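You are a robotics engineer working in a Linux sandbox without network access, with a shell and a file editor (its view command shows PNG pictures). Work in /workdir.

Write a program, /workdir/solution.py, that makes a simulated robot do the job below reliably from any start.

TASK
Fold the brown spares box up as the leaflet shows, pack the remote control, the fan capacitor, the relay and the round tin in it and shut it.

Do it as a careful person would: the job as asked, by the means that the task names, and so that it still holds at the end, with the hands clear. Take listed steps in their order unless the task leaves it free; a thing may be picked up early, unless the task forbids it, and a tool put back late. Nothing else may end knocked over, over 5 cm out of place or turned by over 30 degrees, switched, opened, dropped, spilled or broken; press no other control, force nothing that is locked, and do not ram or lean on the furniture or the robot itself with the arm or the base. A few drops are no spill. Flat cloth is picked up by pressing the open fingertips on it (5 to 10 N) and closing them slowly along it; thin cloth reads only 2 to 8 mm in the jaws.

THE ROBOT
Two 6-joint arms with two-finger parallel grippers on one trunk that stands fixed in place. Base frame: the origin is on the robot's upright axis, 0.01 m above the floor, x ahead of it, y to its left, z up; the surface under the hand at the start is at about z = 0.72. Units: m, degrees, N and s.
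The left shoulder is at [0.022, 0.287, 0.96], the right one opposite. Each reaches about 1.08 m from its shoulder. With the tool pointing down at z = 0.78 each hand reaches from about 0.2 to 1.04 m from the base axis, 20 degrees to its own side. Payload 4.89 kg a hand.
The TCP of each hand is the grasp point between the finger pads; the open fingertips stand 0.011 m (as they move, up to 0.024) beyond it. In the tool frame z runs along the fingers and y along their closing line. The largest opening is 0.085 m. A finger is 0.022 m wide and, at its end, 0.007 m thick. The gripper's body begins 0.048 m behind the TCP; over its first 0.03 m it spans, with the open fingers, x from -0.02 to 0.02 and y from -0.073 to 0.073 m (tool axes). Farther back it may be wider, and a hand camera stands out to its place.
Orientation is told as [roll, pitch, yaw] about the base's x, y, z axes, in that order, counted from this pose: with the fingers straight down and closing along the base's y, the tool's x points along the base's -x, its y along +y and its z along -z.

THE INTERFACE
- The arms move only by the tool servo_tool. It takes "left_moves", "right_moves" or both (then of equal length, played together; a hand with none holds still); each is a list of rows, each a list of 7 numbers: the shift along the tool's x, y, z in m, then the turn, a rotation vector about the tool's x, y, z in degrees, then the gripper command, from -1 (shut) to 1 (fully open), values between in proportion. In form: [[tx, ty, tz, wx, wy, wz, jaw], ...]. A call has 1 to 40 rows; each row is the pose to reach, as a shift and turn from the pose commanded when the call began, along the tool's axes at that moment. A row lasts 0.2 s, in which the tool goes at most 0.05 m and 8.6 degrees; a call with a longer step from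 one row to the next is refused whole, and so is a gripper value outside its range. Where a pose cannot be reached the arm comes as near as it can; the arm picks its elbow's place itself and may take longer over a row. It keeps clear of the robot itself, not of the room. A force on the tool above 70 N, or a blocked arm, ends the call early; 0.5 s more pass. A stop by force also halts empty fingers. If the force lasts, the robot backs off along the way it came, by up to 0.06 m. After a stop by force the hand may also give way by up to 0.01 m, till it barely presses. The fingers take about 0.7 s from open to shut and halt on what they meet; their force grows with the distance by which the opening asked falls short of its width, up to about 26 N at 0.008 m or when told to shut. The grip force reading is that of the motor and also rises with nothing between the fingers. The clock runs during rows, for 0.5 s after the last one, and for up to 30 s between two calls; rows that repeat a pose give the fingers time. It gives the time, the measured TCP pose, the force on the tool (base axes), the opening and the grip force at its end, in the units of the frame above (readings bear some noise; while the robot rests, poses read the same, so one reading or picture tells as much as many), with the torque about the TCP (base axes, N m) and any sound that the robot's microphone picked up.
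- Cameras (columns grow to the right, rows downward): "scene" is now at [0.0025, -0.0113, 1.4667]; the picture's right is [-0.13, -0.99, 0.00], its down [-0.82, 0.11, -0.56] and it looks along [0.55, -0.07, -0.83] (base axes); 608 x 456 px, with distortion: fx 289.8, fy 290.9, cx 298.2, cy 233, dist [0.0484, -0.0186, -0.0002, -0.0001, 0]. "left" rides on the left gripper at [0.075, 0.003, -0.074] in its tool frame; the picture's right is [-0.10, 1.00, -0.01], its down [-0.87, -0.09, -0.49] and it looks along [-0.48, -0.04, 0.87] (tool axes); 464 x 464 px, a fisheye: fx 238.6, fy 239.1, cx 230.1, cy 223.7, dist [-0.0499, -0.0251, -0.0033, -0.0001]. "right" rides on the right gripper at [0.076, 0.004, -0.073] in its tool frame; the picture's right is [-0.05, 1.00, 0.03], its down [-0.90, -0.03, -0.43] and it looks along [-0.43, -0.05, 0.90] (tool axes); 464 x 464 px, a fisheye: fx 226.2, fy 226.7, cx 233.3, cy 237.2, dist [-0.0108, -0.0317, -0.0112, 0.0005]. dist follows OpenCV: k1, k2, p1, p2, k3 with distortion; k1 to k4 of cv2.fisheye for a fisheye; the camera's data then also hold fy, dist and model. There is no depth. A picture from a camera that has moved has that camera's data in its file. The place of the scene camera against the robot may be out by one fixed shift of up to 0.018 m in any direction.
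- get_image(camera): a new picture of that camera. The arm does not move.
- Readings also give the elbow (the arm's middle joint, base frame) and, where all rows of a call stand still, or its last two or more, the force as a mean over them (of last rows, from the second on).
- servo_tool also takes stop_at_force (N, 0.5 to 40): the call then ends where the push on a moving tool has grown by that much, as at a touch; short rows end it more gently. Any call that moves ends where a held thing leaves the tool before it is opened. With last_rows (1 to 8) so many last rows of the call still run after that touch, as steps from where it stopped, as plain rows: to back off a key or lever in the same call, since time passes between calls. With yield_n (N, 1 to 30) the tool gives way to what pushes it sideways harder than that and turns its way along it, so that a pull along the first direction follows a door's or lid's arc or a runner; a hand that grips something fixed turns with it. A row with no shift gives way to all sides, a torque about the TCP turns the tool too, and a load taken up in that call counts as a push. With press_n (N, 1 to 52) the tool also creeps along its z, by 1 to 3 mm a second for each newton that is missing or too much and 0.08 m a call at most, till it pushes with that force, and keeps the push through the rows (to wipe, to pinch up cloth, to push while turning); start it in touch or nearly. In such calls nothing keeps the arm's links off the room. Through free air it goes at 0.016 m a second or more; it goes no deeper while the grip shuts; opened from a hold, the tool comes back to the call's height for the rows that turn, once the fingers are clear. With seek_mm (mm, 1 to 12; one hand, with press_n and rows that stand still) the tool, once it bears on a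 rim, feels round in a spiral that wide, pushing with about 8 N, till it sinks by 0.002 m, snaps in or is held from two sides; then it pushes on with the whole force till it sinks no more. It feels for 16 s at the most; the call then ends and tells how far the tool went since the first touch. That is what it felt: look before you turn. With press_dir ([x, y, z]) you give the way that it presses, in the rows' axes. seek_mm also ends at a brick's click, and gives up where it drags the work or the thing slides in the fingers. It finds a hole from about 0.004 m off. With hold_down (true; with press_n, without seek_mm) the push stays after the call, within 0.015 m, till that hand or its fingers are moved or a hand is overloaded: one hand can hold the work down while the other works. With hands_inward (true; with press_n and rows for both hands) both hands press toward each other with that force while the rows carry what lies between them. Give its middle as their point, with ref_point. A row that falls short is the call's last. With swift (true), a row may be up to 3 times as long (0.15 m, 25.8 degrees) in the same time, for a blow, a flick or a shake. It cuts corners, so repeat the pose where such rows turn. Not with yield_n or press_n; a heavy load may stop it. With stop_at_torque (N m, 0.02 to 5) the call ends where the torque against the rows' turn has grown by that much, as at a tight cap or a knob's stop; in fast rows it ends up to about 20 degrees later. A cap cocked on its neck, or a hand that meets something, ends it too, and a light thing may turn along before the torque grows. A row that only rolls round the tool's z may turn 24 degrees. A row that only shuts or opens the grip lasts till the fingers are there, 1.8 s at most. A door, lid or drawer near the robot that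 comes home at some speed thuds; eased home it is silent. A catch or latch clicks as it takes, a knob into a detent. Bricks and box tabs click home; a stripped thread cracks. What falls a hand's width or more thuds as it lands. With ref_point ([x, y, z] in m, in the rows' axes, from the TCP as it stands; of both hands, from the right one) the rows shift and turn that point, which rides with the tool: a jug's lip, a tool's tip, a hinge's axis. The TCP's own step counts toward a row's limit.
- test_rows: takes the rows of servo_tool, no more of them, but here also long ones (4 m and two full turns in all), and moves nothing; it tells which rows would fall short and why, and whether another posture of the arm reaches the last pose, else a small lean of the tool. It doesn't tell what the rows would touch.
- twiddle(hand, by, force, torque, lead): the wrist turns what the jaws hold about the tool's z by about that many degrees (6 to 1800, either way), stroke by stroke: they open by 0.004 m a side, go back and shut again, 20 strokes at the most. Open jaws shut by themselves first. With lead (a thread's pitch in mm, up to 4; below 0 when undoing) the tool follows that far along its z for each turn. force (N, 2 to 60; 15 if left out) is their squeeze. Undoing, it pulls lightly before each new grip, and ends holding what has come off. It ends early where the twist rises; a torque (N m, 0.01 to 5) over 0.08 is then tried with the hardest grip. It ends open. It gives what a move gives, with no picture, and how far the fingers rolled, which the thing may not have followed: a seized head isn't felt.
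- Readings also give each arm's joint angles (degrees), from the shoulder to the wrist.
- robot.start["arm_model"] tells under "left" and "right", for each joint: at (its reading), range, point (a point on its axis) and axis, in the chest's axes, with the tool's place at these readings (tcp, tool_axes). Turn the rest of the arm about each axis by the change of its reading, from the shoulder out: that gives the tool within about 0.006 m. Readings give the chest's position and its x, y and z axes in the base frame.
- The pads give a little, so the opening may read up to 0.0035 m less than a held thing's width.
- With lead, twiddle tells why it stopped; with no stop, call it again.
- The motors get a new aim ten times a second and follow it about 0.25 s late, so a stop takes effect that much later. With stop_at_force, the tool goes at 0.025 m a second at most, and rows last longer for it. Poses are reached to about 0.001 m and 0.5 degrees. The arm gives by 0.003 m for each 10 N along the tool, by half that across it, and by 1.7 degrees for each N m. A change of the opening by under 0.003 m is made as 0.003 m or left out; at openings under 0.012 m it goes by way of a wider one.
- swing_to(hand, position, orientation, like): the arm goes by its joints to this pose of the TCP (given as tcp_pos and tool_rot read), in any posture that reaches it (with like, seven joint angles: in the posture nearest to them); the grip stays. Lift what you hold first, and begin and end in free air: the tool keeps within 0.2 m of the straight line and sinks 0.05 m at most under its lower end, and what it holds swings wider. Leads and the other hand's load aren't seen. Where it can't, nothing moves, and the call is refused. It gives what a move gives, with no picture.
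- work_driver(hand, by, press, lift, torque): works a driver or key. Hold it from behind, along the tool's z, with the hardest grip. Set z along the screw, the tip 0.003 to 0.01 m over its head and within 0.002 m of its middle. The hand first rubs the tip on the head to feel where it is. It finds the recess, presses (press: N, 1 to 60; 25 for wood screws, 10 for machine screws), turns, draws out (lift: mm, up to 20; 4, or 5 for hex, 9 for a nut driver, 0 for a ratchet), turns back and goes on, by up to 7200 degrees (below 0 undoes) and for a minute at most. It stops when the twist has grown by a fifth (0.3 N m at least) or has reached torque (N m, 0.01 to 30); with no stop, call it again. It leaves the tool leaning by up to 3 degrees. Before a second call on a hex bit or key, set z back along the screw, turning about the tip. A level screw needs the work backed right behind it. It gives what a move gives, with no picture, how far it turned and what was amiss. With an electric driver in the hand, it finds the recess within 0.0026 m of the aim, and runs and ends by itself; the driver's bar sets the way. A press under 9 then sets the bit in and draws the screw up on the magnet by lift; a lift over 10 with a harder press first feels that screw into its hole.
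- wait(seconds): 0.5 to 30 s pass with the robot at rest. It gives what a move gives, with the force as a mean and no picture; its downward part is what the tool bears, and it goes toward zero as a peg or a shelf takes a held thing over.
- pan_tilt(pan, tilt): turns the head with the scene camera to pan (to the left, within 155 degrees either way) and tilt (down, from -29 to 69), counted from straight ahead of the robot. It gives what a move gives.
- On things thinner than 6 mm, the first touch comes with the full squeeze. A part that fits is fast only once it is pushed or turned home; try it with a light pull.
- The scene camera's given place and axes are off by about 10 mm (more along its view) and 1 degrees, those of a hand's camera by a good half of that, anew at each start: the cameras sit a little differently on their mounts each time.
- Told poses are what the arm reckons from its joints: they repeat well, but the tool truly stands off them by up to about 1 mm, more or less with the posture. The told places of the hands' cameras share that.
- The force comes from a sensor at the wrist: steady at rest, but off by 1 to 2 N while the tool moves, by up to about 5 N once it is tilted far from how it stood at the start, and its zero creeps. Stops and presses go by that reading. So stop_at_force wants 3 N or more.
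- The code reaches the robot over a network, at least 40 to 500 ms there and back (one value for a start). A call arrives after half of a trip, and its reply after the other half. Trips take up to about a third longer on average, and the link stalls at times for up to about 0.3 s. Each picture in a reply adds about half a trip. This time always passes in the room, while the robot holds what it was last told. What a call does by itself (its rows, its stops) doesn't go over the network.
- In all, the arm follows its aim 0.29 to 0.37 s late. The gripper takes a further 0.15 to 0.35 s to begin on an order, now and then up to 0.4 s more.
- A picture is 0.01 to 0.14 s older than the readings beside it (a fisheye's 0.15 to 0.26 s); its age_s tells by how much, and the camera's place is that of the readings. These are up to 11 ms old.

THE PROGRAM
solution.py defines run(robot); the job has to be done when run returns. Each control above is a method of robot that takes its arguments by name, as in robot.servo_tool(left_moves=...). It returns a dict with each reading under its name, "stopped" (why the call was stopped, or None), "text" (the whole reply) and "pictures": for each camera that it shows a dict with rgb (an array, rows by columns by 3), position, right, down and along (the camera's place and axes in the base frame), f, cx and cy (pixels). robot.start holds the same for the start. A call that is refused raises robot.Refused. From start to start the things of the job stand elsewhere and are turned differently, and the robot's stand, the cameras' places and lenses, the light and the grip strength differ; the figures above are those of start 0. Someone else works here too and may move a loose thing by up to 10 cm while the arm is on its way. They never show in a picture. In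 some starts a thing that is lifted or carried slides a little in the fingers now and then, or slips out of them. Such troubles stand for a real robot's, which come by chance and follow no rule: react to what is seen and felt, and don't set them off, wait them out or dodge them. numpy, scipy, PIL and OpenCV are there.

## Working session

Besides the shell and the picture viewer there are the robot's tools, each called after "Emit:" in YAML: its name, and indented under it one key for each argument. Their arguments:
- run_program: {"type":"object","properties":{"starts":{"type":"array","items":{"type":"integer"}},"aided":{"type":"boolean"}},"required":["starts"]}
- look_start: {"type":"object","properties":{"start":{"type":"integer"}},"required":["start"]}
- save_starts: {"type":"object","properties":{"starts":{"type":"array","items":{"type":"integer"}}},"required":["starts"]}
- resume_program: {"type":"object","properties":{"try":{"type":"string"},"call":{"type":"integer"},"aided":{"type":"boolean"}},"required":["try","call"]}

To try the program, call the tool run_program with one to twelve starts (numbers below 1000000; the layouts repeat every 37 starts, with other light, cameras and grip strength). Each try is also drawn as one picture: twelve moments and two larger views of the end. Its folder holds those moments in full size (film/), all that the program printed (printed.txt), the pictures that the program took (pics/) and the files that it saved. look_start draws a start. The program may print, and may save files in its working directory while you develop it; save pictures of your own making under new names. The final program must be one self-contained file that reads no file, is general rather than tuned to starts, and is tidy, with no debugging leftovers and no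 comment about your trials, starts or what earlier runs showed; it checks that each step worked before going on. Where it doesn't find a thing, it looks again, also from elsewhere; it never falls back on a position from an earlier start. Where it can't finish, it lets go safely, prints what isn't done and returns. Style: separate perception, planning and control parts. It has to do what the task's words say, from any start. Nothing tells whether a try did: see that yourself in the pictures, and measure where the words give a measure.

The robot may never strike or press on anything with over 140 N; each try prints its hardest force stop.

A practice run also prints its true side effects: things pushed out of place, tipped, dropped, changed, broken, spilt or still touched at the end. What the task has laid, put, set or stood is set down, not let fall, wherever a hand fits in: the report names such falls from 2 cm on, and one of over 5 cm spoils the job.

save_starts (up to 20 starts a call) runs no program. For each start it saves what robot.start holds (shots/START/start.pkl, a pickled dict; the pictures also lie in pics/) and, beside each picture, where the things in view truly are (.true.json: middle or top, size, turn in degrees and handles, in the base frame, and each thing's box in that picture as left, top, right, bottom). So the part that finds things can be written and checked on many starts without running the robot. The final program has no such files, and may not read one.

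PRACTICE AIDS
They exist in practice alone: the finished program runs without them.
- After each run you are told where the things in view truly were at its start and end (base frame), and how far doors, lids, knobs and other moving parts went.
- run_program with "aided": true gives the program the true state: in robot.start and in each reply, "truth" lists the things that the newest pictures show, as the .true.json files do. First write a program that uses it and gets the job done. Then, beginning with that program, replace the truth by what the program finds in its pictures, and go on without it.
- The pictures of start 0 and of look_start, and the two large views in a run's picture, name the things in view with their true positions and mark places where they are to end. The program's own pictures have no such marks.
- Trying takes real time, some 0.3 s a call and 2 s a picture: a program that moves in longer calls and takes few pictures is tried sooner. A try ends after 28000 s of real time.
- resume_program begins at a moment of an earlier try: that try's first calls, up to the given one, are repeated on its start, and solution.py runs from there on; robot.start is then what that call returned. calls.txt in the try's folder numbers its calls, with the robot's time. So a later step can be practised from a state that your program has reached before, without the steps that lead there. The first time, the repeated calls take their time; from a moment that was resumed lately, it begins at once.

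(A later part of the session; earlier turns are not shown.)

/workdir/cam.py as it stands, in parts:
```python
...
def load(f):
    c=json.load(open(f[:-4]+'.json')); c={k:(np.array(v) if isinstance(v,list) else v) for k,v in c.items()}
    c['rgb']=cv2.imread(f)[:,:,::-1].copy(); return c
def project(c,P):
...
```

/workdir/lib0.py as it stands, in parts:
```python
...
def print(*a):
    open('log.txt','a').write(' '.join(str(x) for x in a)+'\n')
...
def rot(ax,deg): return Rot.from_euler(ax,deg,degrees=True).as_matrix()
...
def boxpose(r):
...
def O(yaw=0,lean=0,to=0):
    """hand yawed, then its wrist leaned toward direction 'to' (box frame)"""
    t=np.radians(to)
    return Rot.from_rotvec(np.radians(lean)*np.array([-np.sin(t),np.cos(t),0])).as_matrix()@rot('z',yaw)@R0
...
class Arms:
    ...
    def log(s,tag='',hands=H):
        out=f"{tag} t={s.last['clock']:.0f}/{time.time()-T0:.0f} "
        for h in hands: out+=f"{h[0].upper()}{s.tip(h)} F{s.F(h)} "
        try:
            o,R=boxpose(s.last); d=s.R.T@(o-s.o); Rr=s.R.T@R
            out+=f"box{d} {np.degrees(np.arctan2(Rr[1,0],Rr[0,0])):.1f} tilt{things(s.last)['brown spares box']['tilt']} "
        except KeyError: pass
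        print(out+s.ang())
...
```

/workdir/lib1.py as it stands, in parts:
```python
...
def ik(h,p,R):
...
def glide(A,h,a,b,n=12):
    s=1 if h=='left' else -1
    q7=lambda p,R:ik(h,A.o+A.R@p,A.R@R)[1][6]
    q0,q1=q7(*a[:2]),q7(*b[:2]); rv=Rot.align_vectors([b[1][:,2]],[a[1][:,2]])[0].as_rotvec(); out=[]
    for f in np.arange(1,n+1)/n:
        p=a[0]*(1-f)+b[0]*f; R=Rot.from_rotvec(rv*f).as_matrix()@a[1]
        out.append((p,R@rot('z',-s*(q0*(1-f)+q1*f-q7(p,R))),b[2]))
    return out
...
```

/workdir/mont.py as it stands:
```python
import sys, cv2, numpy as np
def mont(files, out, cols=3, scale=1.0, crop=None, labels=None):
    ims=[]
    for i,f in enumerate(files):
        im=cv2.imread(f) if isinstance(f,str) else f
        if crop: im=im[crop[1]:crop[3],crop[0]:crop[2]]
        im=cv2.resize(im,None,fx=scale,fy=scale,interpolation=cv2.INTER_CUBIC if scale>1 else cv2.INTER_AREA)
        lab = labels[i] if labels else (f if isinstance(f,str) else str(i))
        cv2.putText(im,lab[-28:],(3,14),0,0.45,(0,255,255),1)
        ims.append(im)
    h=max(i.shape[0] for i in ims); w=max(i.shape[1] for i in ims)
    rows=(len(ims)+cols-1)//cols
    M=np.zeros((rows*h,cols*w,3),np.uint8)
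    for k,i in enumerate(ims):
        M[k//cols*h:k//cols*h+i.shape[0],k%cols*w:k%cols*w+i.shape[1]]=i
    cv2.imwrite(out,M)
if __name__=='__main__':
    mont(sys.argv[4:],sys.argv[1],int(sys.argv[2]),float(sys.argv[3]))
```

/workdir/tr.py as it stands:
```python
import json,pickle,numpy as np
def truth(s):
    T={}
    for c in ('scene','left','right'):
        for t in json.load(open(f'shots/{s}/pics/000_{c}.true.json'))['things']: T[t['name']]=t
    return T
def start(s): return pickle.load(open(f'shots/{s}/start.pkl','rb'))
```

```bash
cd /workdir && for r in 041_start43 041_start117; do grep -v 'hop gap\|sweep reach' runs/$r/log.txt | sed -E 's/ t=[0-9/]*//; s/ tilt0//; s/ +/ /g' | cut -c1-190 | tail -3; done; for r in 028_start6 029_start6 030_start6; do echo == $r; grep -v 'hop gap\|reach' runs/$r/log.txt | sed -E 's/ t=[0-9/]*//; s/ tilt0//; s/ +/ /g; s/ [LR]BE=[-0-9.]*//g; s/box\[[^]]*\] [-0-9.]*//' | cut -c1-170 | head -9; done; python3 - <<'E'
from tr import *
T=truth(26)
for k in T:
    if 'spares box' not in k: print(T[k])
E
```

```text
F90 L[-110.5 19.8 42.7] F[-2.7 -1. -0.4] R[ 13.1 -20. 9.5] F[ 5.2 -3.7 15. ] box[ 4.9 -0.1 0. ] -0.8 LS=83.0
to150 L[-66.6 19.8 30.2] F[-8.6 0.4 5.6] R[ 13.1 -20. 9.5] F[ 5.4 -3.8 15.3] box[ 4.9 -0.1 0. ] -0.8 LS=142.4 LFE=-15.1 LBE=-15.0
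rel L[-128.3 20.1 34.1] F[0.8 0.1 1.1] R[ 13. -19.9 9.5] F[ 4.9 -4.2 15. ] box[ 4.9 -0.1 0. ] -0.8 LS=85.3 LFE=-8.1 LBE=-8.1
F90 L[-110.4 19.9 42.6] F[-3.1 -1.3 0.1] R[ 12. -19.9 9.7] F[ 3.6 -2. 15.9] box[ 4.6 -0.3 0. ] -0.6 LS=83.4
to150 L[-66.4 19.8 30.4] F[-10.1 -1.1 6.7] R[ 12. -19.9 9.8] F[ 3.9 -1.3 15.2] box[ 4.7 -0.2 0. ] -0.7 LS=142.6 LFE=-15.7 LBE=-15.7
rel L[-127.4 20. 34.6] F[ 0.4 -0.4 0.2] R[ 12.1 -19.9 9.7] F[ 3.6 -1.9 15.8] box[4.8 0.1 0. ] -1.0 LS=85.6 LFE=-9.0 LBE=-8.9
== 028_start6
start w20.3 f3.9 R[ 0.2 -63.5 20.1] F[ 1.1 -2.1 0.9]  LS=87.1 RS=87.1 LFE=89.5 RFE=89.5 FW=89.3 WT=51.7 IW=109.7
sq20 w18.7 f4.2 R[ -0. -62.5 19.8] F[ 0.1 -1.4 0.4]  LS=87.2 RS=87.2 LFE=89.6 RFE=89.6 FW=89.5 WT=51.9 IW=112.4
sq16 w16.4 f2.9 R[ -0.3 -64.8 20.6] F[0.8 2.3 0.1]  LS=87.4 RS=87.4 LFE=89.6 RFE=89.6 FW=89.8 WT=51.1 IW=116.4 BW=0.3
sq12 w12.8 f7.7 R[ -0.5 -66.8 21.2] F[ 1.3 -1.3 1.7]  LS=87.6 RS=87.6 LFE=89.9 RFE=89.9 FW=90.4 WT=50.8 IW=122.0
sq8 w10.4 f11.3 R[ -0.8 -68.8 20.6] F[ 1.3 -1.5 0.5]  LS=87.7 RS=87.7 LFE=90.0 RFE=90.0 FW=90.5 WT=55.4 IW=121.8
sq0 w9.2 f34.2 R[ -0.4 -68.6 20.5] F[ 1. 0.8 -0.2]  LS=87.8 RS=87.8 LFE=90.0 RFE=90.0 FW=90.5 WT=58.1 IW=121.3
dn18 w9.2 f33.7 R[ -0.5 -68.6 20.5] F[0.4 0.4 3.6]  LS=87.8 RS=87.8 LFE=90.0 RFE=90.0 FW=90.5 WT=58.4 IW=121.0
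dn16 w9.2 f34.3 R[ -0.5 -68.6 20.5] F[ 0.4 -0.7 7.8]  LS=87.8 RS=87.8 LFE=90.0 RFE=90.0 FW=90.5 WT=58.6 IW=120.9
dn14 w9.2 f34.1 R[ -0.5 -68.6 20.5] F[-0.3 -2.3 11.4]  LS=87.8 RS=87.8 LFE=90.0 RFE=90.0 FW=90.5 WT=58.7 IW=120.7
== 029_start6
start w20.3 f3.9 L[-0.1 45. 6.9] F[-0.7 -0.5 2.5] R[ 0.2 -63.5 20.1] F[ 1.1 -2.1 0.9]  LS=87.1 RS=87.1 LFE=89.5 RFE=89.5 FW=89.3 WT=51.7 IW=109.7
sq w9.2 f22.4 L[-0.3 44.5 7. ] F[-1. -2.1 2.8] R[ -0.5 -67.8 20.2] F[ 1.6 2.1 -0.4]  LS=87.7 RS=87.7 LFE=90.0 RFE=90.0 FW=90.5 WT=58.5 IW=120.9 BW=0.3
dn58 w9.2 f22.2 L[-65.1 -67. 61.9] F[-0.3 -1.1 2.5] R[ -0.6 -68.1 21.2] F[ 0.5 0.3 -0.6]  LS=87.9 RS=87.9 LFE=90.0 RFE=90.0 FW=90.5 WT=59.5 IW=120.0 BW=-0.9
dn55 w9.2 f22.4 L[-65.2 -66.9 60.3] F[-0.7 -1.2 4.6] R[ -0.4 -68.1 20.3] F[ 1.2 0.7 -2.4]  tilt1 LS=87.9 RS=87.9 LFE=90.0 RFE=90.0 FW=90.5 WT=59.5 IW=119.9 BW=-0.5
dn52 w9.2 f23.0 L[-64.6 -66.8 59.7] F[-1.4 -2. 10. ] R[ -0. -68.1 20.2] F[ 3. 1.3 -2.5]  LS=87.9 RS=87.9 LFE=90.0 RFE=90.0 FW=90.5 WT=59.6 IW=119.9 BW=-0.4
dn49 w9.2 f22.8 L[-64.5 -66.8 59.6] F[-2.1 -2.6 16.8] R[ -0.1 -68.1 20. ] F[ 3.2 1.4 -3.4]  LS=88.0 RS=88.0 LFE=90.0 RFE=90.0 FW=90.5 WT=59.7 IW=119.8 BW=-0.3
dn46 w9.2 f22.7 L[-64.3 -66.7 59.6] F[-4.6 -1.3 23.3] R[ 0.1 -68.3 19.5] F[ 4.1 1.6 -4.3]  LS=88.0 RS=88.0 LFE=90.0 RFE=90.0 FW=90.5 WT=60.0 IW=119.5 BW=-0.2
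dn43 w9.2 f23.0 L[-64.3 -66.6 59.5] F[-3.9 -2.8 30.7] R[ 0. -68.4 19.5] F[ 4.2 2.2 -4.7]  LS=88.0 RS=88.0 LFE=90.0 RFE=90.0 FW=90.5 WT=60.4 IW=119.1
up w9.2 f23.0 L[-64.2 -67. 93.3] F[-0.3 -0.9 0.4] R[ -0.6 -68.1 21.1] F[ 0.8 1. -0.5]  LS=88.0 RS=88.0 LFE=90.0 RFE=90.0 FW=90.5 WT=60.5 IW=119.0 BW=-0.7
== 030_start6
start w20.3 f3.9 L[-0.1 45. 6.9] F[-0.7 -0.5 2.5] R[ 0.2 -63.5 20.1] F[ 1.1 -2.1 0.9]  LS=87.1 RS=87.1 LFE=89.5 RFE=89.5 FW=89.3 WT=51.7 IW=109.7
sq w15.1 f2.2 L[-0.3 44.5 6.9] F[-1.3 -2.1 2.4] R[ -0.4 -65.4 20.6] F[ 1.7 1.3 -0.6]  LS=87.5 RS=87.5 LFE=89.7 RFE=89.7 FW=90.1 WT=49.6 IW=119.3
dn55 w15.1 f3.0 L[-64.4 -65. 60.6] F[-1.2 -2. 6.1] R[ -0.7 -65.5 20.6] F[1.5 0.6 0. ]  LS=87.5 RS=87.5 LFE=89.7 RFE=89.7 FW=90.1 WT=49.0 IW=119.7
dn52 w15.1 f3.0 L[-64.3 -65. 60.3] F[-2. -2.1 11.3] R[ -0.7 -65.5 20.6] F[ 1.6 0.6 -0.4]  LS=87.5 RS=87.5 LFE=89.7 RFE=89.7 FW=90.1 WT=49.1 IW=119.7
dn49 w15.1 f2.3 L[-64.7 -64.9 60.2] F[-2.7 -2. 18.7] R[ -0.8 -65.6 20.6] F[ 1.9 0.4 -0.3]  LS=87.6 RS=87.6 LFE=89.7 RFE=89.7 FW=90.1 WT=51.3 IW=118.0
dn46 w14.8 f1.8 L[-64.8 -64.3 59.4] F[-3.2 -1.6 24.5] R[ -0.8 -65.6 20.6] F[ 1.9 0.2 -0.2]  LS=87.9 RS=87.9 LFE=89.6 RFE=89.6 FW=90.0 WT=59.9 IW=110.2
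 !! ['stopped in row 3 (right hand): the held thing left the tool; the commanded pose is now the measured one']
dn43 w15.1 f2.8 L[-64.7 -64.2 59.2] F[-1.1 -1. 4. ] R[ -0.8 -65.6 20.8] F[ 0.4 -0.7 0.9]  LS=88.1 RS=88.1 LFE=89.5 RFE=89.5 FW=89.2 WT=69.8 IW=100.5
dn40 w14.8 f1.7 L[-64.4 -63.8 58.2] F[-6.1 -1.4 37.3] R[ -1. -65.8 20.8] F[ 2.2 0.9 -1. ]  LS=88.3 RS=88.3 LFE=89.5 RFE=89.5 FW=89.1 WT=74.7 IW=96.2
{'name': 'remote control', 'centre': [0.662, -0.234, 0.745], 'size': [0.04, 0.12, 0.019], 'yaw': 153.0, 'tilt': 0, 'foot_top_z': [0.736, 0.755], 'box': [272, 190, 339, 244]}
{'name': 'fan capacitor', 'centre': [0.614, -0.138, 0.745], 'size': [0.047, 0.042, 0.019], 'yaw': -26.0, 'tilt': 0, 'foot_top_z': [0.736, 0.754], 'box': [344, 178, 376, 214]}
{'name': 'relay', 'centre': [0.597, -0.21, 0.747], 'size': [0.032, 0.034, 0.022], 'yaw': 162.0, 'tilt': 0, 'foot_top_z': [0.736, 0.758], 'box': [313, 169, 342, 196]}
{'name': 'round tin', 'centre': [0.566, -0.252, 0.744], 'size': [0.04, 0.04, 0.018], 'yaw': -146.0, 'tilt': 0, 'foot_top_z': [0.736, 0.753], 'box': [290, 146, 318, 173]}
{'name': 'blue picking tray', 'centre': [0.621, -0.207, 0.737], 'size': [0.173, 0.227, 0.011], 'yaw': -30.0, 'tilt': 0, 'foot_top_z': [0.732, 0.743], 'box': [242, 111, 390, 267]}
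{'name': 'box leaflet', 'centre': [0.835, 0.298, 0.864], 'size': [0.42, 0.193, 0.265], 'yaw': -88.0, 'tilt': 0, 'foot_top_z': [0.732, 0.997], 'box': [350, 251, 469, 421]}
```

```bash
cd /workdir && cat > e.py <<'E'
import re
def run(robot):
    A=Arms(robot,frame=(np.zeros(3),np.eye(3))); h='left'; B=np.array([60,420,0.]); out=[]
    for az in (-40,0,30,60):
      for z in (735,850,980):
        for lean,to in ((0,0),(25,90),(50,90),(25,180),(50,150),(25,-90)):
          for q7 in ((0,90,-90,170) if lean==0 else (0,)):
            u=rot('z',az)@[1,0,0]; R=O(0,lean,az+to)
            def wp(r):
                C=B+u*r; p=C+242*R[:,2]; p[2]=z+24*(-R[2,2])
                return (p,R@rot('z',-(q7-ik(h,p,R)[1][6])),0)
            rs=list(range(440,139,-15)); L=glide(A,h,A.cmd[h],wp(460),8)+[wp(r) for r in rs]
            p0,Ra,_=A.cmd[h]
            rows=[[float(x) for x in (*(Ra.T@(p-p0)/1000),*Rot.from_matrix(Ra.T@Q).as_rotvec(degrees=True),-1)] for p,Q,_ in L]
            try: t=robot.test_rows(left_moves=rows)['text']
            except Exception as e: print('refused',e); continue
            m=re.search(r'rows? (\d+)',t); k=int(m.group(1))-1 if m else None
            if not out: print(t)
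            out.append(1)
            if k is None: print(az,z,lean,to,q7,'ok'); continue
            mm,q,S=ik(h,*L[k][:2]); print(az,z,lean,to,q7,'r',rs[k-8] if k>=8 else -k,'D %.0f'%(817-mm),q[[1,3,4,5]].round(),'body' if 'body' in t else t[:90])
E
cat lib0.py lib1.py e.py > solution.py
```

```text
(no output)
```

Emit:
run_program:
  starts: [18]

```text
start 18: the program ran to its end; ended at 16 s after 108 calls; force stops 0; side effects: none; picture: runs/049_start18/film.png
truly, at the start (base frame, m): brown spares box middle [0.371, 0.468, 0.733], turned -19.0 degrees; remote control middle [0.437, 0.073, 0.744], turned 128.0 degrees; brown spares box inside top [0.372, 0.47, 0.735], turned -19.0 degrees; fan capacitor middle [0.436, 0.168, 0.746], turned -117.0 degrees; relay middle [0.38, 0.129, 0.747], turned 130.0 degrees; round tin middle [0.329, 0.095, 0.745], turned -54.0 degrees; brown spares box right back ear middle [0.519, 0.52, 0.733], turned to 0.0 degrees (shut 90.0, open 0.0); brown spares box right lid wing middle [0.541, 0.615, 0.733], turned to 0.0 degrees (shut 90.0, open 0.0); brown spares box back wall middle [0.403, 0.561, 0.733], turned to -0.0 degrees (shut 90.0, open 0.0); brown spares box right side middle [0.488, 0.428, 0.733], turned to 0.0 degrees (shut 90.0, open 0.0); brown spares box lid middle [0.434, 0.649, 0.733], turned to 0.0 degrees (shut 90.0, open 0.0); box leaflet middle [0.758, 0.492, 0.864], turned -101.0 degrees; brown spares box lid flap middle [0.463, 0.732, 0.733], turned to 0.0 degrees (shut 90.0, open 0.0); brown spares box right front ear middle [0.456, 0.336, 0.733], turned to -0.0 degrees (shut 90.0, open 0.0); brown spares box left back ear middle [0.287, 0.6, 0.733], turned to 0.0 degrees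 (shut 90.0, open 0.0); brown spares box left lid wing middle [0.329, 0.688, 0.733], turned to 0.0 degrees (shut 90.0, open 0.0)
truly, at the end (base frame, m): brown spares box middle [0.371, 0.468, 0.733], turned -19.0 degrees; remote control middle [0.437, 0.073, 0.744], turned 128.0 degrees; brown spares box inside top [0.372, 0.47, 0.735], turned -19.0 degrees; fan capacitor middle [0.436, 0.168, 0.746], turned -117.0 degrees; relay middle [0.38, 0.129, 0.747], turned 130.0 degrees; round tin middle [0.329, 0.095, 0.745], turned -54.0 degrees; brown spares box right back ear middle [0.519, 0.52, 0.733], turned to 0.0 degrees (shut 90.0, open 0.0); brown spares box right lid wing middle [0.541, 0.615, 0.733], turned to 0.0 degrees (shut 90.0, open 0.0); brown spares box back wall middle [0.403, 0.561, 0.733], turned to -0.0 degrees (shut 90.0, open 0.0); brown spares box right side middle [0.488, 0.428, 0.733], turned to 0.0 degrees (shut 90.0, open 0.0); brown spares box lid middle [0.434, 0.649, 0.733], turned to 0.0 degrees (shut 90.0, open 0.0); box leaflet middle [0.758, 0.492, 0.864], turned -101.0 degrees; brown spares box lid flap middle [0.463, 0.732, 0.733], turned to 0.0 degrees (shut 90.0, open 0.0); brown spares box right front ear middle [0.456, 0.336, 0.733], turned to -0.0 degrees (shut 90.0, open 0.0); brown spares box left back ear middle [0.287, 0.6, 0.733], turned to 0.0 degrees (shut 90.0, open 0.0); brown spares box left lid wing middle [0.329, 0.688, 0.733], turned to 0.0 degrees (shut 90.0, open 0.0)
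truly, parts that move: brown spares box right back ear turns from 90 (shut) to 0 (open) degrees: 0 at the start, 0 to 0 on the way, 0 at the end; brown spares box right lid wing turns from 90 (shut) to 0 (open) degrees: 0 at the start, 0 to 0 on the way, 0 at the end; brown spares box back wall turns from 90 (shut) to 0 (open) degrees: -0 at the start, -0 to -0 on the way, -0 at the end; brown spares box right side turns from 90 (shut) to 0 (open) degrees: 0 at the start, 0 to 0 on the way, 0 at the end; brown spares box lid turns from 90 (shut) to 0 (open) degrees: 0 at the start, 0 to 0 on the way, 0 at the end; brown spares box lid flap turns from 90 (shut) to 0 (open) degrees: 0 at the start, 0 to 0 on the way, 0 at the end; brown spares box right front ear turns from 90 (shut) to 0 (open) degrees: -0 at the start, -0 to -0 on the way, -0 at the end; brown spares box left back ear turns from 90 (shut) to 0 (open) degrees: 0 at the start, 0 to 0 on the way, 0 at the end
```

```bash
cd /workdir && ./L 1 600 | head -4; ./L 1 100 | grep '^0 \|^60 735\|^-40 735\|^30 735'
```

```text
runs/049_start18
left hand would fall short: row 21, 22, 23, 24, 25, 26, 27, 28, 29 (row 21: the arm would meet the robot's body; short by 0.016 m and 2.0 degrees; no clear posture reaches the last pose from here)
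-40 735 0 0 0 r 260 D 129 [  5. 162. 167.  90.] body
-40 735 0 0 90 r 260 D 129 [  5. 162. 167.  90.] body
-40 735 0 0 0 r 260 D 129 [  5. 162. 167.  90.] body
-40 735 0 0 90 r 260 D 129 [  5. 162. 167.  90.] body
-40 735 0 0 -90 r 260 D 129 [  5. 162. 167.  90.] body
-40 735 0 0 170 r 260 D 129 [  5. 162. 167.  90.] body
-40 735 25 90 0 r 260 D 132 [  6. 162. 154.  69.] body
-40 735 50 90 0 r 290 D 170 [ 25. 156. 152.  47.] body
-40 735 25 180 0 r 260 D 132 [ 33. 162. 216.  77.] body
-40 735 50 150 0 r 275 D 188 [ 57. 154. 243.  49.] body
-40 735 25 -90 0 r 275 D 143 [ 25. 160. 199. 112.] body
0 735 0 0 0 r 260 D 129 [  5. 162. 167.  90.] body
0 735 0 0 90 r 260 D 129 [  5. 162. 167.  90.] body
0 735 0 0 -90 r 260 D 129 [  5. 162. 167.  90.] body
0 735 0 0 170 r -7 D 343 [ 23. 131. 153.  90.] left hand would fall short: row 8, 9, 10, 11, 12, 13,
0 735 25 90 0 r 260 D 132 [  6. 162. 154.  69.] body
0 735 50 90 0 r 260 D 138 [ 24. 161. 153.  49.] body
0 735 25 180 0 r 260 D 132 [ 33. 162. 216.  77.] body
0 735 50 150 0 r 275 D 188 [ 57. 154. 243.  49.] body
0 735 25 -90 0 r 275 D 143 [ 25. 160. 199. 112.] body
0 850 0 0 0 r 215 D 170 [-44. 156. 113.  90.] body
0 850 0 0 90 r 200 D 163 [-50. 157. 107.  90.] body
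0 850 0 0 -90 r 200 D 163 [-50. 157. 107.  90.] body
0 850 0 0 170 r -7 D 374 [  7. 126. 133.  90.] left hand would fall short: row 8, 9, 10, 11, 12, 13,
0 850 25 90 0 r 230 D 181 [-37. 155. 102.  70.] body
0 850 50 90 0 r 215 D 149 [-31. 159.  92.  53.] body
0 850 25 180 0 r 245 D 147 [-17. 160. 164.  77.] body
0 850 50 150 0 r 260 D 137 [ 19. 161. 210.  48.] body
0 850 25 -90 0 r 230 D 138 [-26. 161. 150. 110.] body
0 980 0 0 0 r 200 D 290 [-54. 139.  85.  90.] body
0 980 0 0 90 r 200 D 290 [-54. 139.  85.  90.] body
0 980 0 0 -90 r 200 D 290 [-54. 139.  85.  90.] body
0 980 0 0 170 r -7 D 444 [ -4. 114. 111.  90.] left hand would fall short: row 8, 9, 10, 11, 12, 13,
0 980 25 90 0 r 200 D 296 [-53. 138.  68.  72.] body
0 980 50 90 0 r 215 D 266 [-45. 142.  61.  53.] body
0 980 25 180 0 r 200 D 235 [-52. 147. 114.  74.] body
0 980 50 150 0 r 185 D 167 [-56. 157. 116.  42.] body
0 980 25 -90 0 r 200 D 237 [-53. 147. 111. 108.] body
30 735 0 0 0 r 260 D 129 [  5. 162. 167.  90.] body
30 735 0 0 90 r 260 D 129 [  5. 162. 167.  90.] body
30 735 0 0 -90 r 260 D 129 [  5. 162. 167.  90.] body
30 735 0 0 170 r -6 D 345 [ 18. 130. 148.  90.] left hand would fall short: row 7, 8, 9, 10, 11, 12,
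30 735 25 90 0 r 260 D 132 [  6. 162. 154.  69.] body
30 735 50 90 0 r 260 D 138 [ 24. 161. 153.  49.] body
30 735 25 180 0 r 260 D 132 [ 33. 162. 216.  77.] body
30 735 50 150 0 r 320 D 236 [ 52. 147. 234.  51.] body
30 735 25 -90 0 r 275 D 143 [ 25. 160. 199. 112.] body
60 735 0 0 0 r 260 D 129 [  5. 162. 167.  90.] body
60 735 0 0 90 r 260 D 129 [  5. 162. 167.  90.] body
60 735 0 0 -90 r 260 D 129 [  5. 162. 167.  90.] body
60 735 0 0 170 r -5 D 329 [ 11. 133. 143.  90.] left hand would fall short: row 6, 7, 8, 9, 10, 11, 
60 735 25 90 0 r 260 D 132 [  6. 162. 154.  69.] body
60 735 50 90 0 r 260 D 138 [ 24. 161. 153.  49.] body
60 735 25 180 0 r 260 D 132 [ 33. 162. 216.  77.] body
60 735 50 150 0 r 290 D 204 [ 55. 151. 239.  50.] body
60 735 25 -90 0 r 275 D 143 [ 25. 160. 199. 112.] body
```

```bash
cd /workdir && ls shots | tr '\n' ' '; cat > t3.py <<'E'
exec(open('lib0.py').read()+open('lib1.py').read())
import builtins,os; print=builtins.print
from cam import *; from tr import *
np.set_printoptions(precision=2)
ins=np.array([(x,y,3) for x in range(-70,71,20) for y in range(-140,260,20)],float)
ring=np.array([(x,y,0) for x,y in [(175,y) for y in range(-100,250,15)]+[(x,330) for x in range(-80,150,15)]+[(130,-160),(-130,-160),(130,290),(-120,290)]],float)
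rows=[]
for s in sorted(map(int,os.listdir('shots'))):
    T=truth(s); o,R=boxpose({'truth':list(T.values())})
    for cn in ('left','right','scene'):
        c=load(f'shots/{s}/pics/000_{cn}.png'); im=cv2.GaussianBlur(c['rgb'],(0,0),1).astype(float)+4
        v=[]
        for P in (ins,ring):
            uv=project(c,(o+P@R.T)/1000).astype(int); ok=(uv>5).all(1)&(uv[:,0]<im.shape[1]-5)&(uv[:,1]<im.shape[0]-5)
            px=im[uv[ok,1],uv[ok,0]]; px=px[px.sum(1)>60]
            v.append(np.median(px,0) if len(px)>15 else None)
        if v[0] is None or v[1] is None: continue
        a,b=v; rows.append((s,*a,*b,np.log(a[0]/a[2]),np.log(b[0]/b[2]),np.log(a[0]/a[2])-np.log(b[0]/b[2]),np.log(a[0]/a[1])-np.log(b[0]/b[1])))
r=np.array(rows); print(len(r)); print(np.percentile(r,[0,3,25,50,75,97,100],axis=0)); print(r[np.argsort(r[:,-2])[:6]])
E
python3 t3.py; python3 mont.py v/a.png 4 0.8 shots/{32,6,30,18}/pics/000_left.png
```

```text
0 1 10 11 12 13 14 15 16 17 18 19 2 20 21 22 23 24 25 26 27 28 29 3 30 31 32 33 34 35 36 37 370004 370007 38 4 41 44 5 6 7 74 75 8 81 9 999963 999969 999999 142
[[     0.      120.      141.      105.       29.       30.5      31.       -0.5      -0.2      -0.3      -0.19]
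 [     1.      170.92    149.62    114.       80.99     79.3      76.88      0.04     -0.08      0.01     -0.05]
 [    12.      207.25    175.      137.      142.62    138.25    123.        0.32      0.05      0.22      0.07]
 [    24.      222.75    192.5     149.      161.25    155.      145.75      0.38      0.1       0.29      0.11]
 [    36.      242.75    212.      167.75    180.38    174.88    162.88      0.47      0.19      0.32      0.14]
 [999967.62    259.      247.      205.66    228.7     216.77    210.54      0.59      0.34      0.4       0.16]
 [999999.      259.      259.      253.      259.      259.      255.        0.66      0.45      0.48      0.22]]
[[     7.      120.      170.      197.      147.5     172.      179.5      -0.5      -0.2      -0.3      -0.19]
 [999969.      140.5     141.      145.5     154.      152.5     149.       -0.03      0.03     -0.07     -0.01]
 [    81.      157.      202.5     199.      165.5     193.      199.5      -0.24     -0.19     -0.05     -0.1 ]
 [    17.      177.5     147.      112.      189.      157.      120.        0.46      0.45      0.01      0.  ]
 [    12.      259.      259.      253.      259.      259.      255.        0.02      0.02      0.01      0.  ]
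 [370007.      190.5     174.      151.5     176.5     165.5     143.5       0.23      0.21      0.02      0.03]]
```

View /workdir/v/a.png

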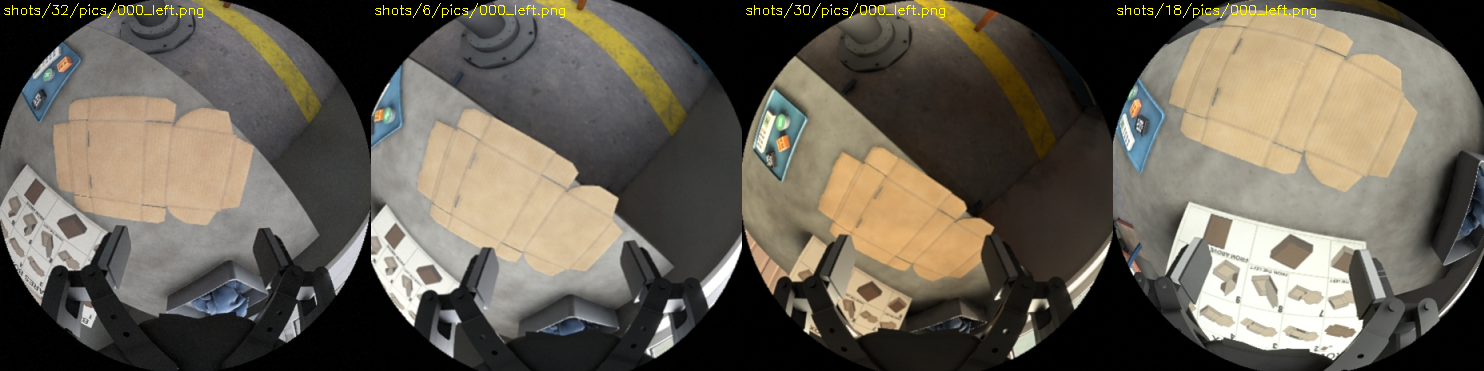

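```bash
cd /workdir && cat > t3.py <<'E'
exec(open('lib0.py').read()+open('lib1.py').read())
import builtins,os; print=builtins.print
from cam import *; from tr import *
np.set_printoptions(precision=0)
names=set()
for s in range(37):
    T=truth(s); o,R=boxpose({'truth':list(T.values())}); names|={k for k in T if 'spares box' not in k}
    def cor(t): return ((np.array(t['centre'])*1000+np.array([[a*t['size'][0]*500,b*t['size'][1]*500,0] for a,b in ((-1,-1),(1,-1),(1,1),(-1,1))])@rot('z',t['yaw']).T-o)@R)[:,:2]
    L=cor(T['box leaflet'])[:2]; tr=cor(T['blue picking tray']); pts=np.vstack([np.linspace(tr[i],tr[i-1],60) for i in range(4)])
    g=lambda a,b:max(pts[(pts[:,0]>a)&(pts[:,0]<b),1],default=-999)
    it=[T[n] for n in ('remote control','fan capacitor','relay','round tin')]; c=np.array([t['centre'][:2] for t in it])*1000
    print(s,'leaf',*L.astype(int),'tray y@mid %.0f all %.0f'%(g(-20,20),g(-100,100)),'items L %.0f R %.0f-%.0f'%(np.linalg.norm(c-[60,420],axis=1).max(),*np.sort(np.linalg.norm(c-[60,-420],axis=1))[[0,-1]]),max(t['tilt'] for t in it))
print(names)
E
python3 t3.py
```

```text
Traceback (most recent call last):
  File "/workdir/t3.py", line 9, in <module>
    L=cor(T['box leaflet'])[:2]; tr=cor(T['blue picking tray']); pts=np.vstack([np.linspace(tr[i],tr[i-1],60) for i in range(4)])
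          ~^^^^^^^^^^^^^^^
KeyError: 'box leaflet'
```

```bash
cd /workdir && python3 - <<'E'
s=open('t3.py').read()
s=s.replace("L=cor(T['box leaflet'])[:2]; tr=cor(T['blue picking tray'])","L=cor(T['box leaflet'])[:2] if 'box leaflet' in T else np.zeros((0,2)); tr=cor(T['blue picking tray']) if 'blue picking tray' in T else np.full((4,2),999)")
s=s.replace("'relay','round tin')]","'relay','round tin') if n in T]")
open('t3.py','w').write(s)
E
python3 t3.py
```

```text
0 leaf tray y@mid -279 all -217 items L 852 R 367-466 0
1 leaf tray y@mid -194 all -192 items L 581 R 691-788 0
2 leaf tray y@mid -999 all -264 items L 646 R 434-549 0
3 leaf tray y@mid -264 all -235 items L 854 R 417-510 0
4 leaf tray y@mid -999 all -399 items L 815 R 561-690 0
5 leaf tray y@mid -265 all -265 items L 727 R 429-545 0
6 leaf tray y@mid -307 all -280 items L 760 R 412-522 0
7 leaf tray y@mid -306 all -282 items L 514 R 660-741 0
8 leaf tray y@mid -244 all -243 items L 777 R 434-550 0
9 leaf tray y@mid -234 all -210 items L 689 R 533-666 0
10 leaf tray y@mid -331 all -196 items L 897 R 444-588 0
11 leaf tray y@mid -395 all -284 items L 547 R 596-718 0
12 leaf tray y@mid -999 all -194 items L 778 R 494-610 0
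13 leaf tray y@mid -296 all -290 items L 806 R 512-576 0
14 leaf tray y@mid -256 all -256 items L 852 R 504-635 0
15 leaf [253 160] [ 182 -253] tray y@mid -283 all -277 items L 795 R 501-587 0
16 leaf tray y@mid -999 all -257 items L 963 R 541-669 0
17 leaf tray y@mid -253 all -231 items L 815 R 439-581 0
18 leaf [233 342] [291 -73] tray y@mid -999 all -999 items L 512 R 581-698 0
19 leaf tray y@mid -288 all -271 items L 952 R 618-739 0
20 leaf tray y@mid -999 all -999 items L 722 R 679-804 0
21 leaf [249 128] [ 324 -284] tray y@mid -298 all -250 items L 754 R 400-510 0
22 leaf tray y@mid -999 all -208 items L 621 R 708-820 0
23 leaf tray y@mid -999 all -999 items L 958 R 517-618 0
24 leaf [272 154] [ 226 -263] tray y@mid -271 all -238 items L 724 R 507-619 0
25 leaf tray y@mid -207 all -193 items L 839 R 480-591 0
26 leaf [168 272] [ 240 -141] tray y@mid -999 all -360 items L 889 R 533-630 0
27 leaf tray y@mid -255 all -221 items L 731 R 330-477 0
28 leaf [291 127] [ 215 -285] tray y@mid -276 all -264 items L 786 R 509-591 0
29 leaf tray y@mid -195 all -182 items L 888 R 483-608 0
30 leaf tray y@mid -309 all -303 items L 730 R 527-613 0
31 leaf tray y@mid -245 all -240 items L 942 R 486-575 0
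32 leaf tray y@mid -999 all -240 items L 760 R 414-513 0
33 leaf tray y@mid -206 all -190 items L 533 R 656-771 0
34 leaf tray y@mid -999 all -270 items L 843 R 322-405 0
35 leaf tray y@mid -230 all -221 items L 794 R 477-610 0
36 leaf tray y@mid -274 all -196 items L 804 R 586-665 0
{'remote control', 'blue picking tray', 'round tin', 'relay', 'fan capacitor', 'box leaflet'}
```

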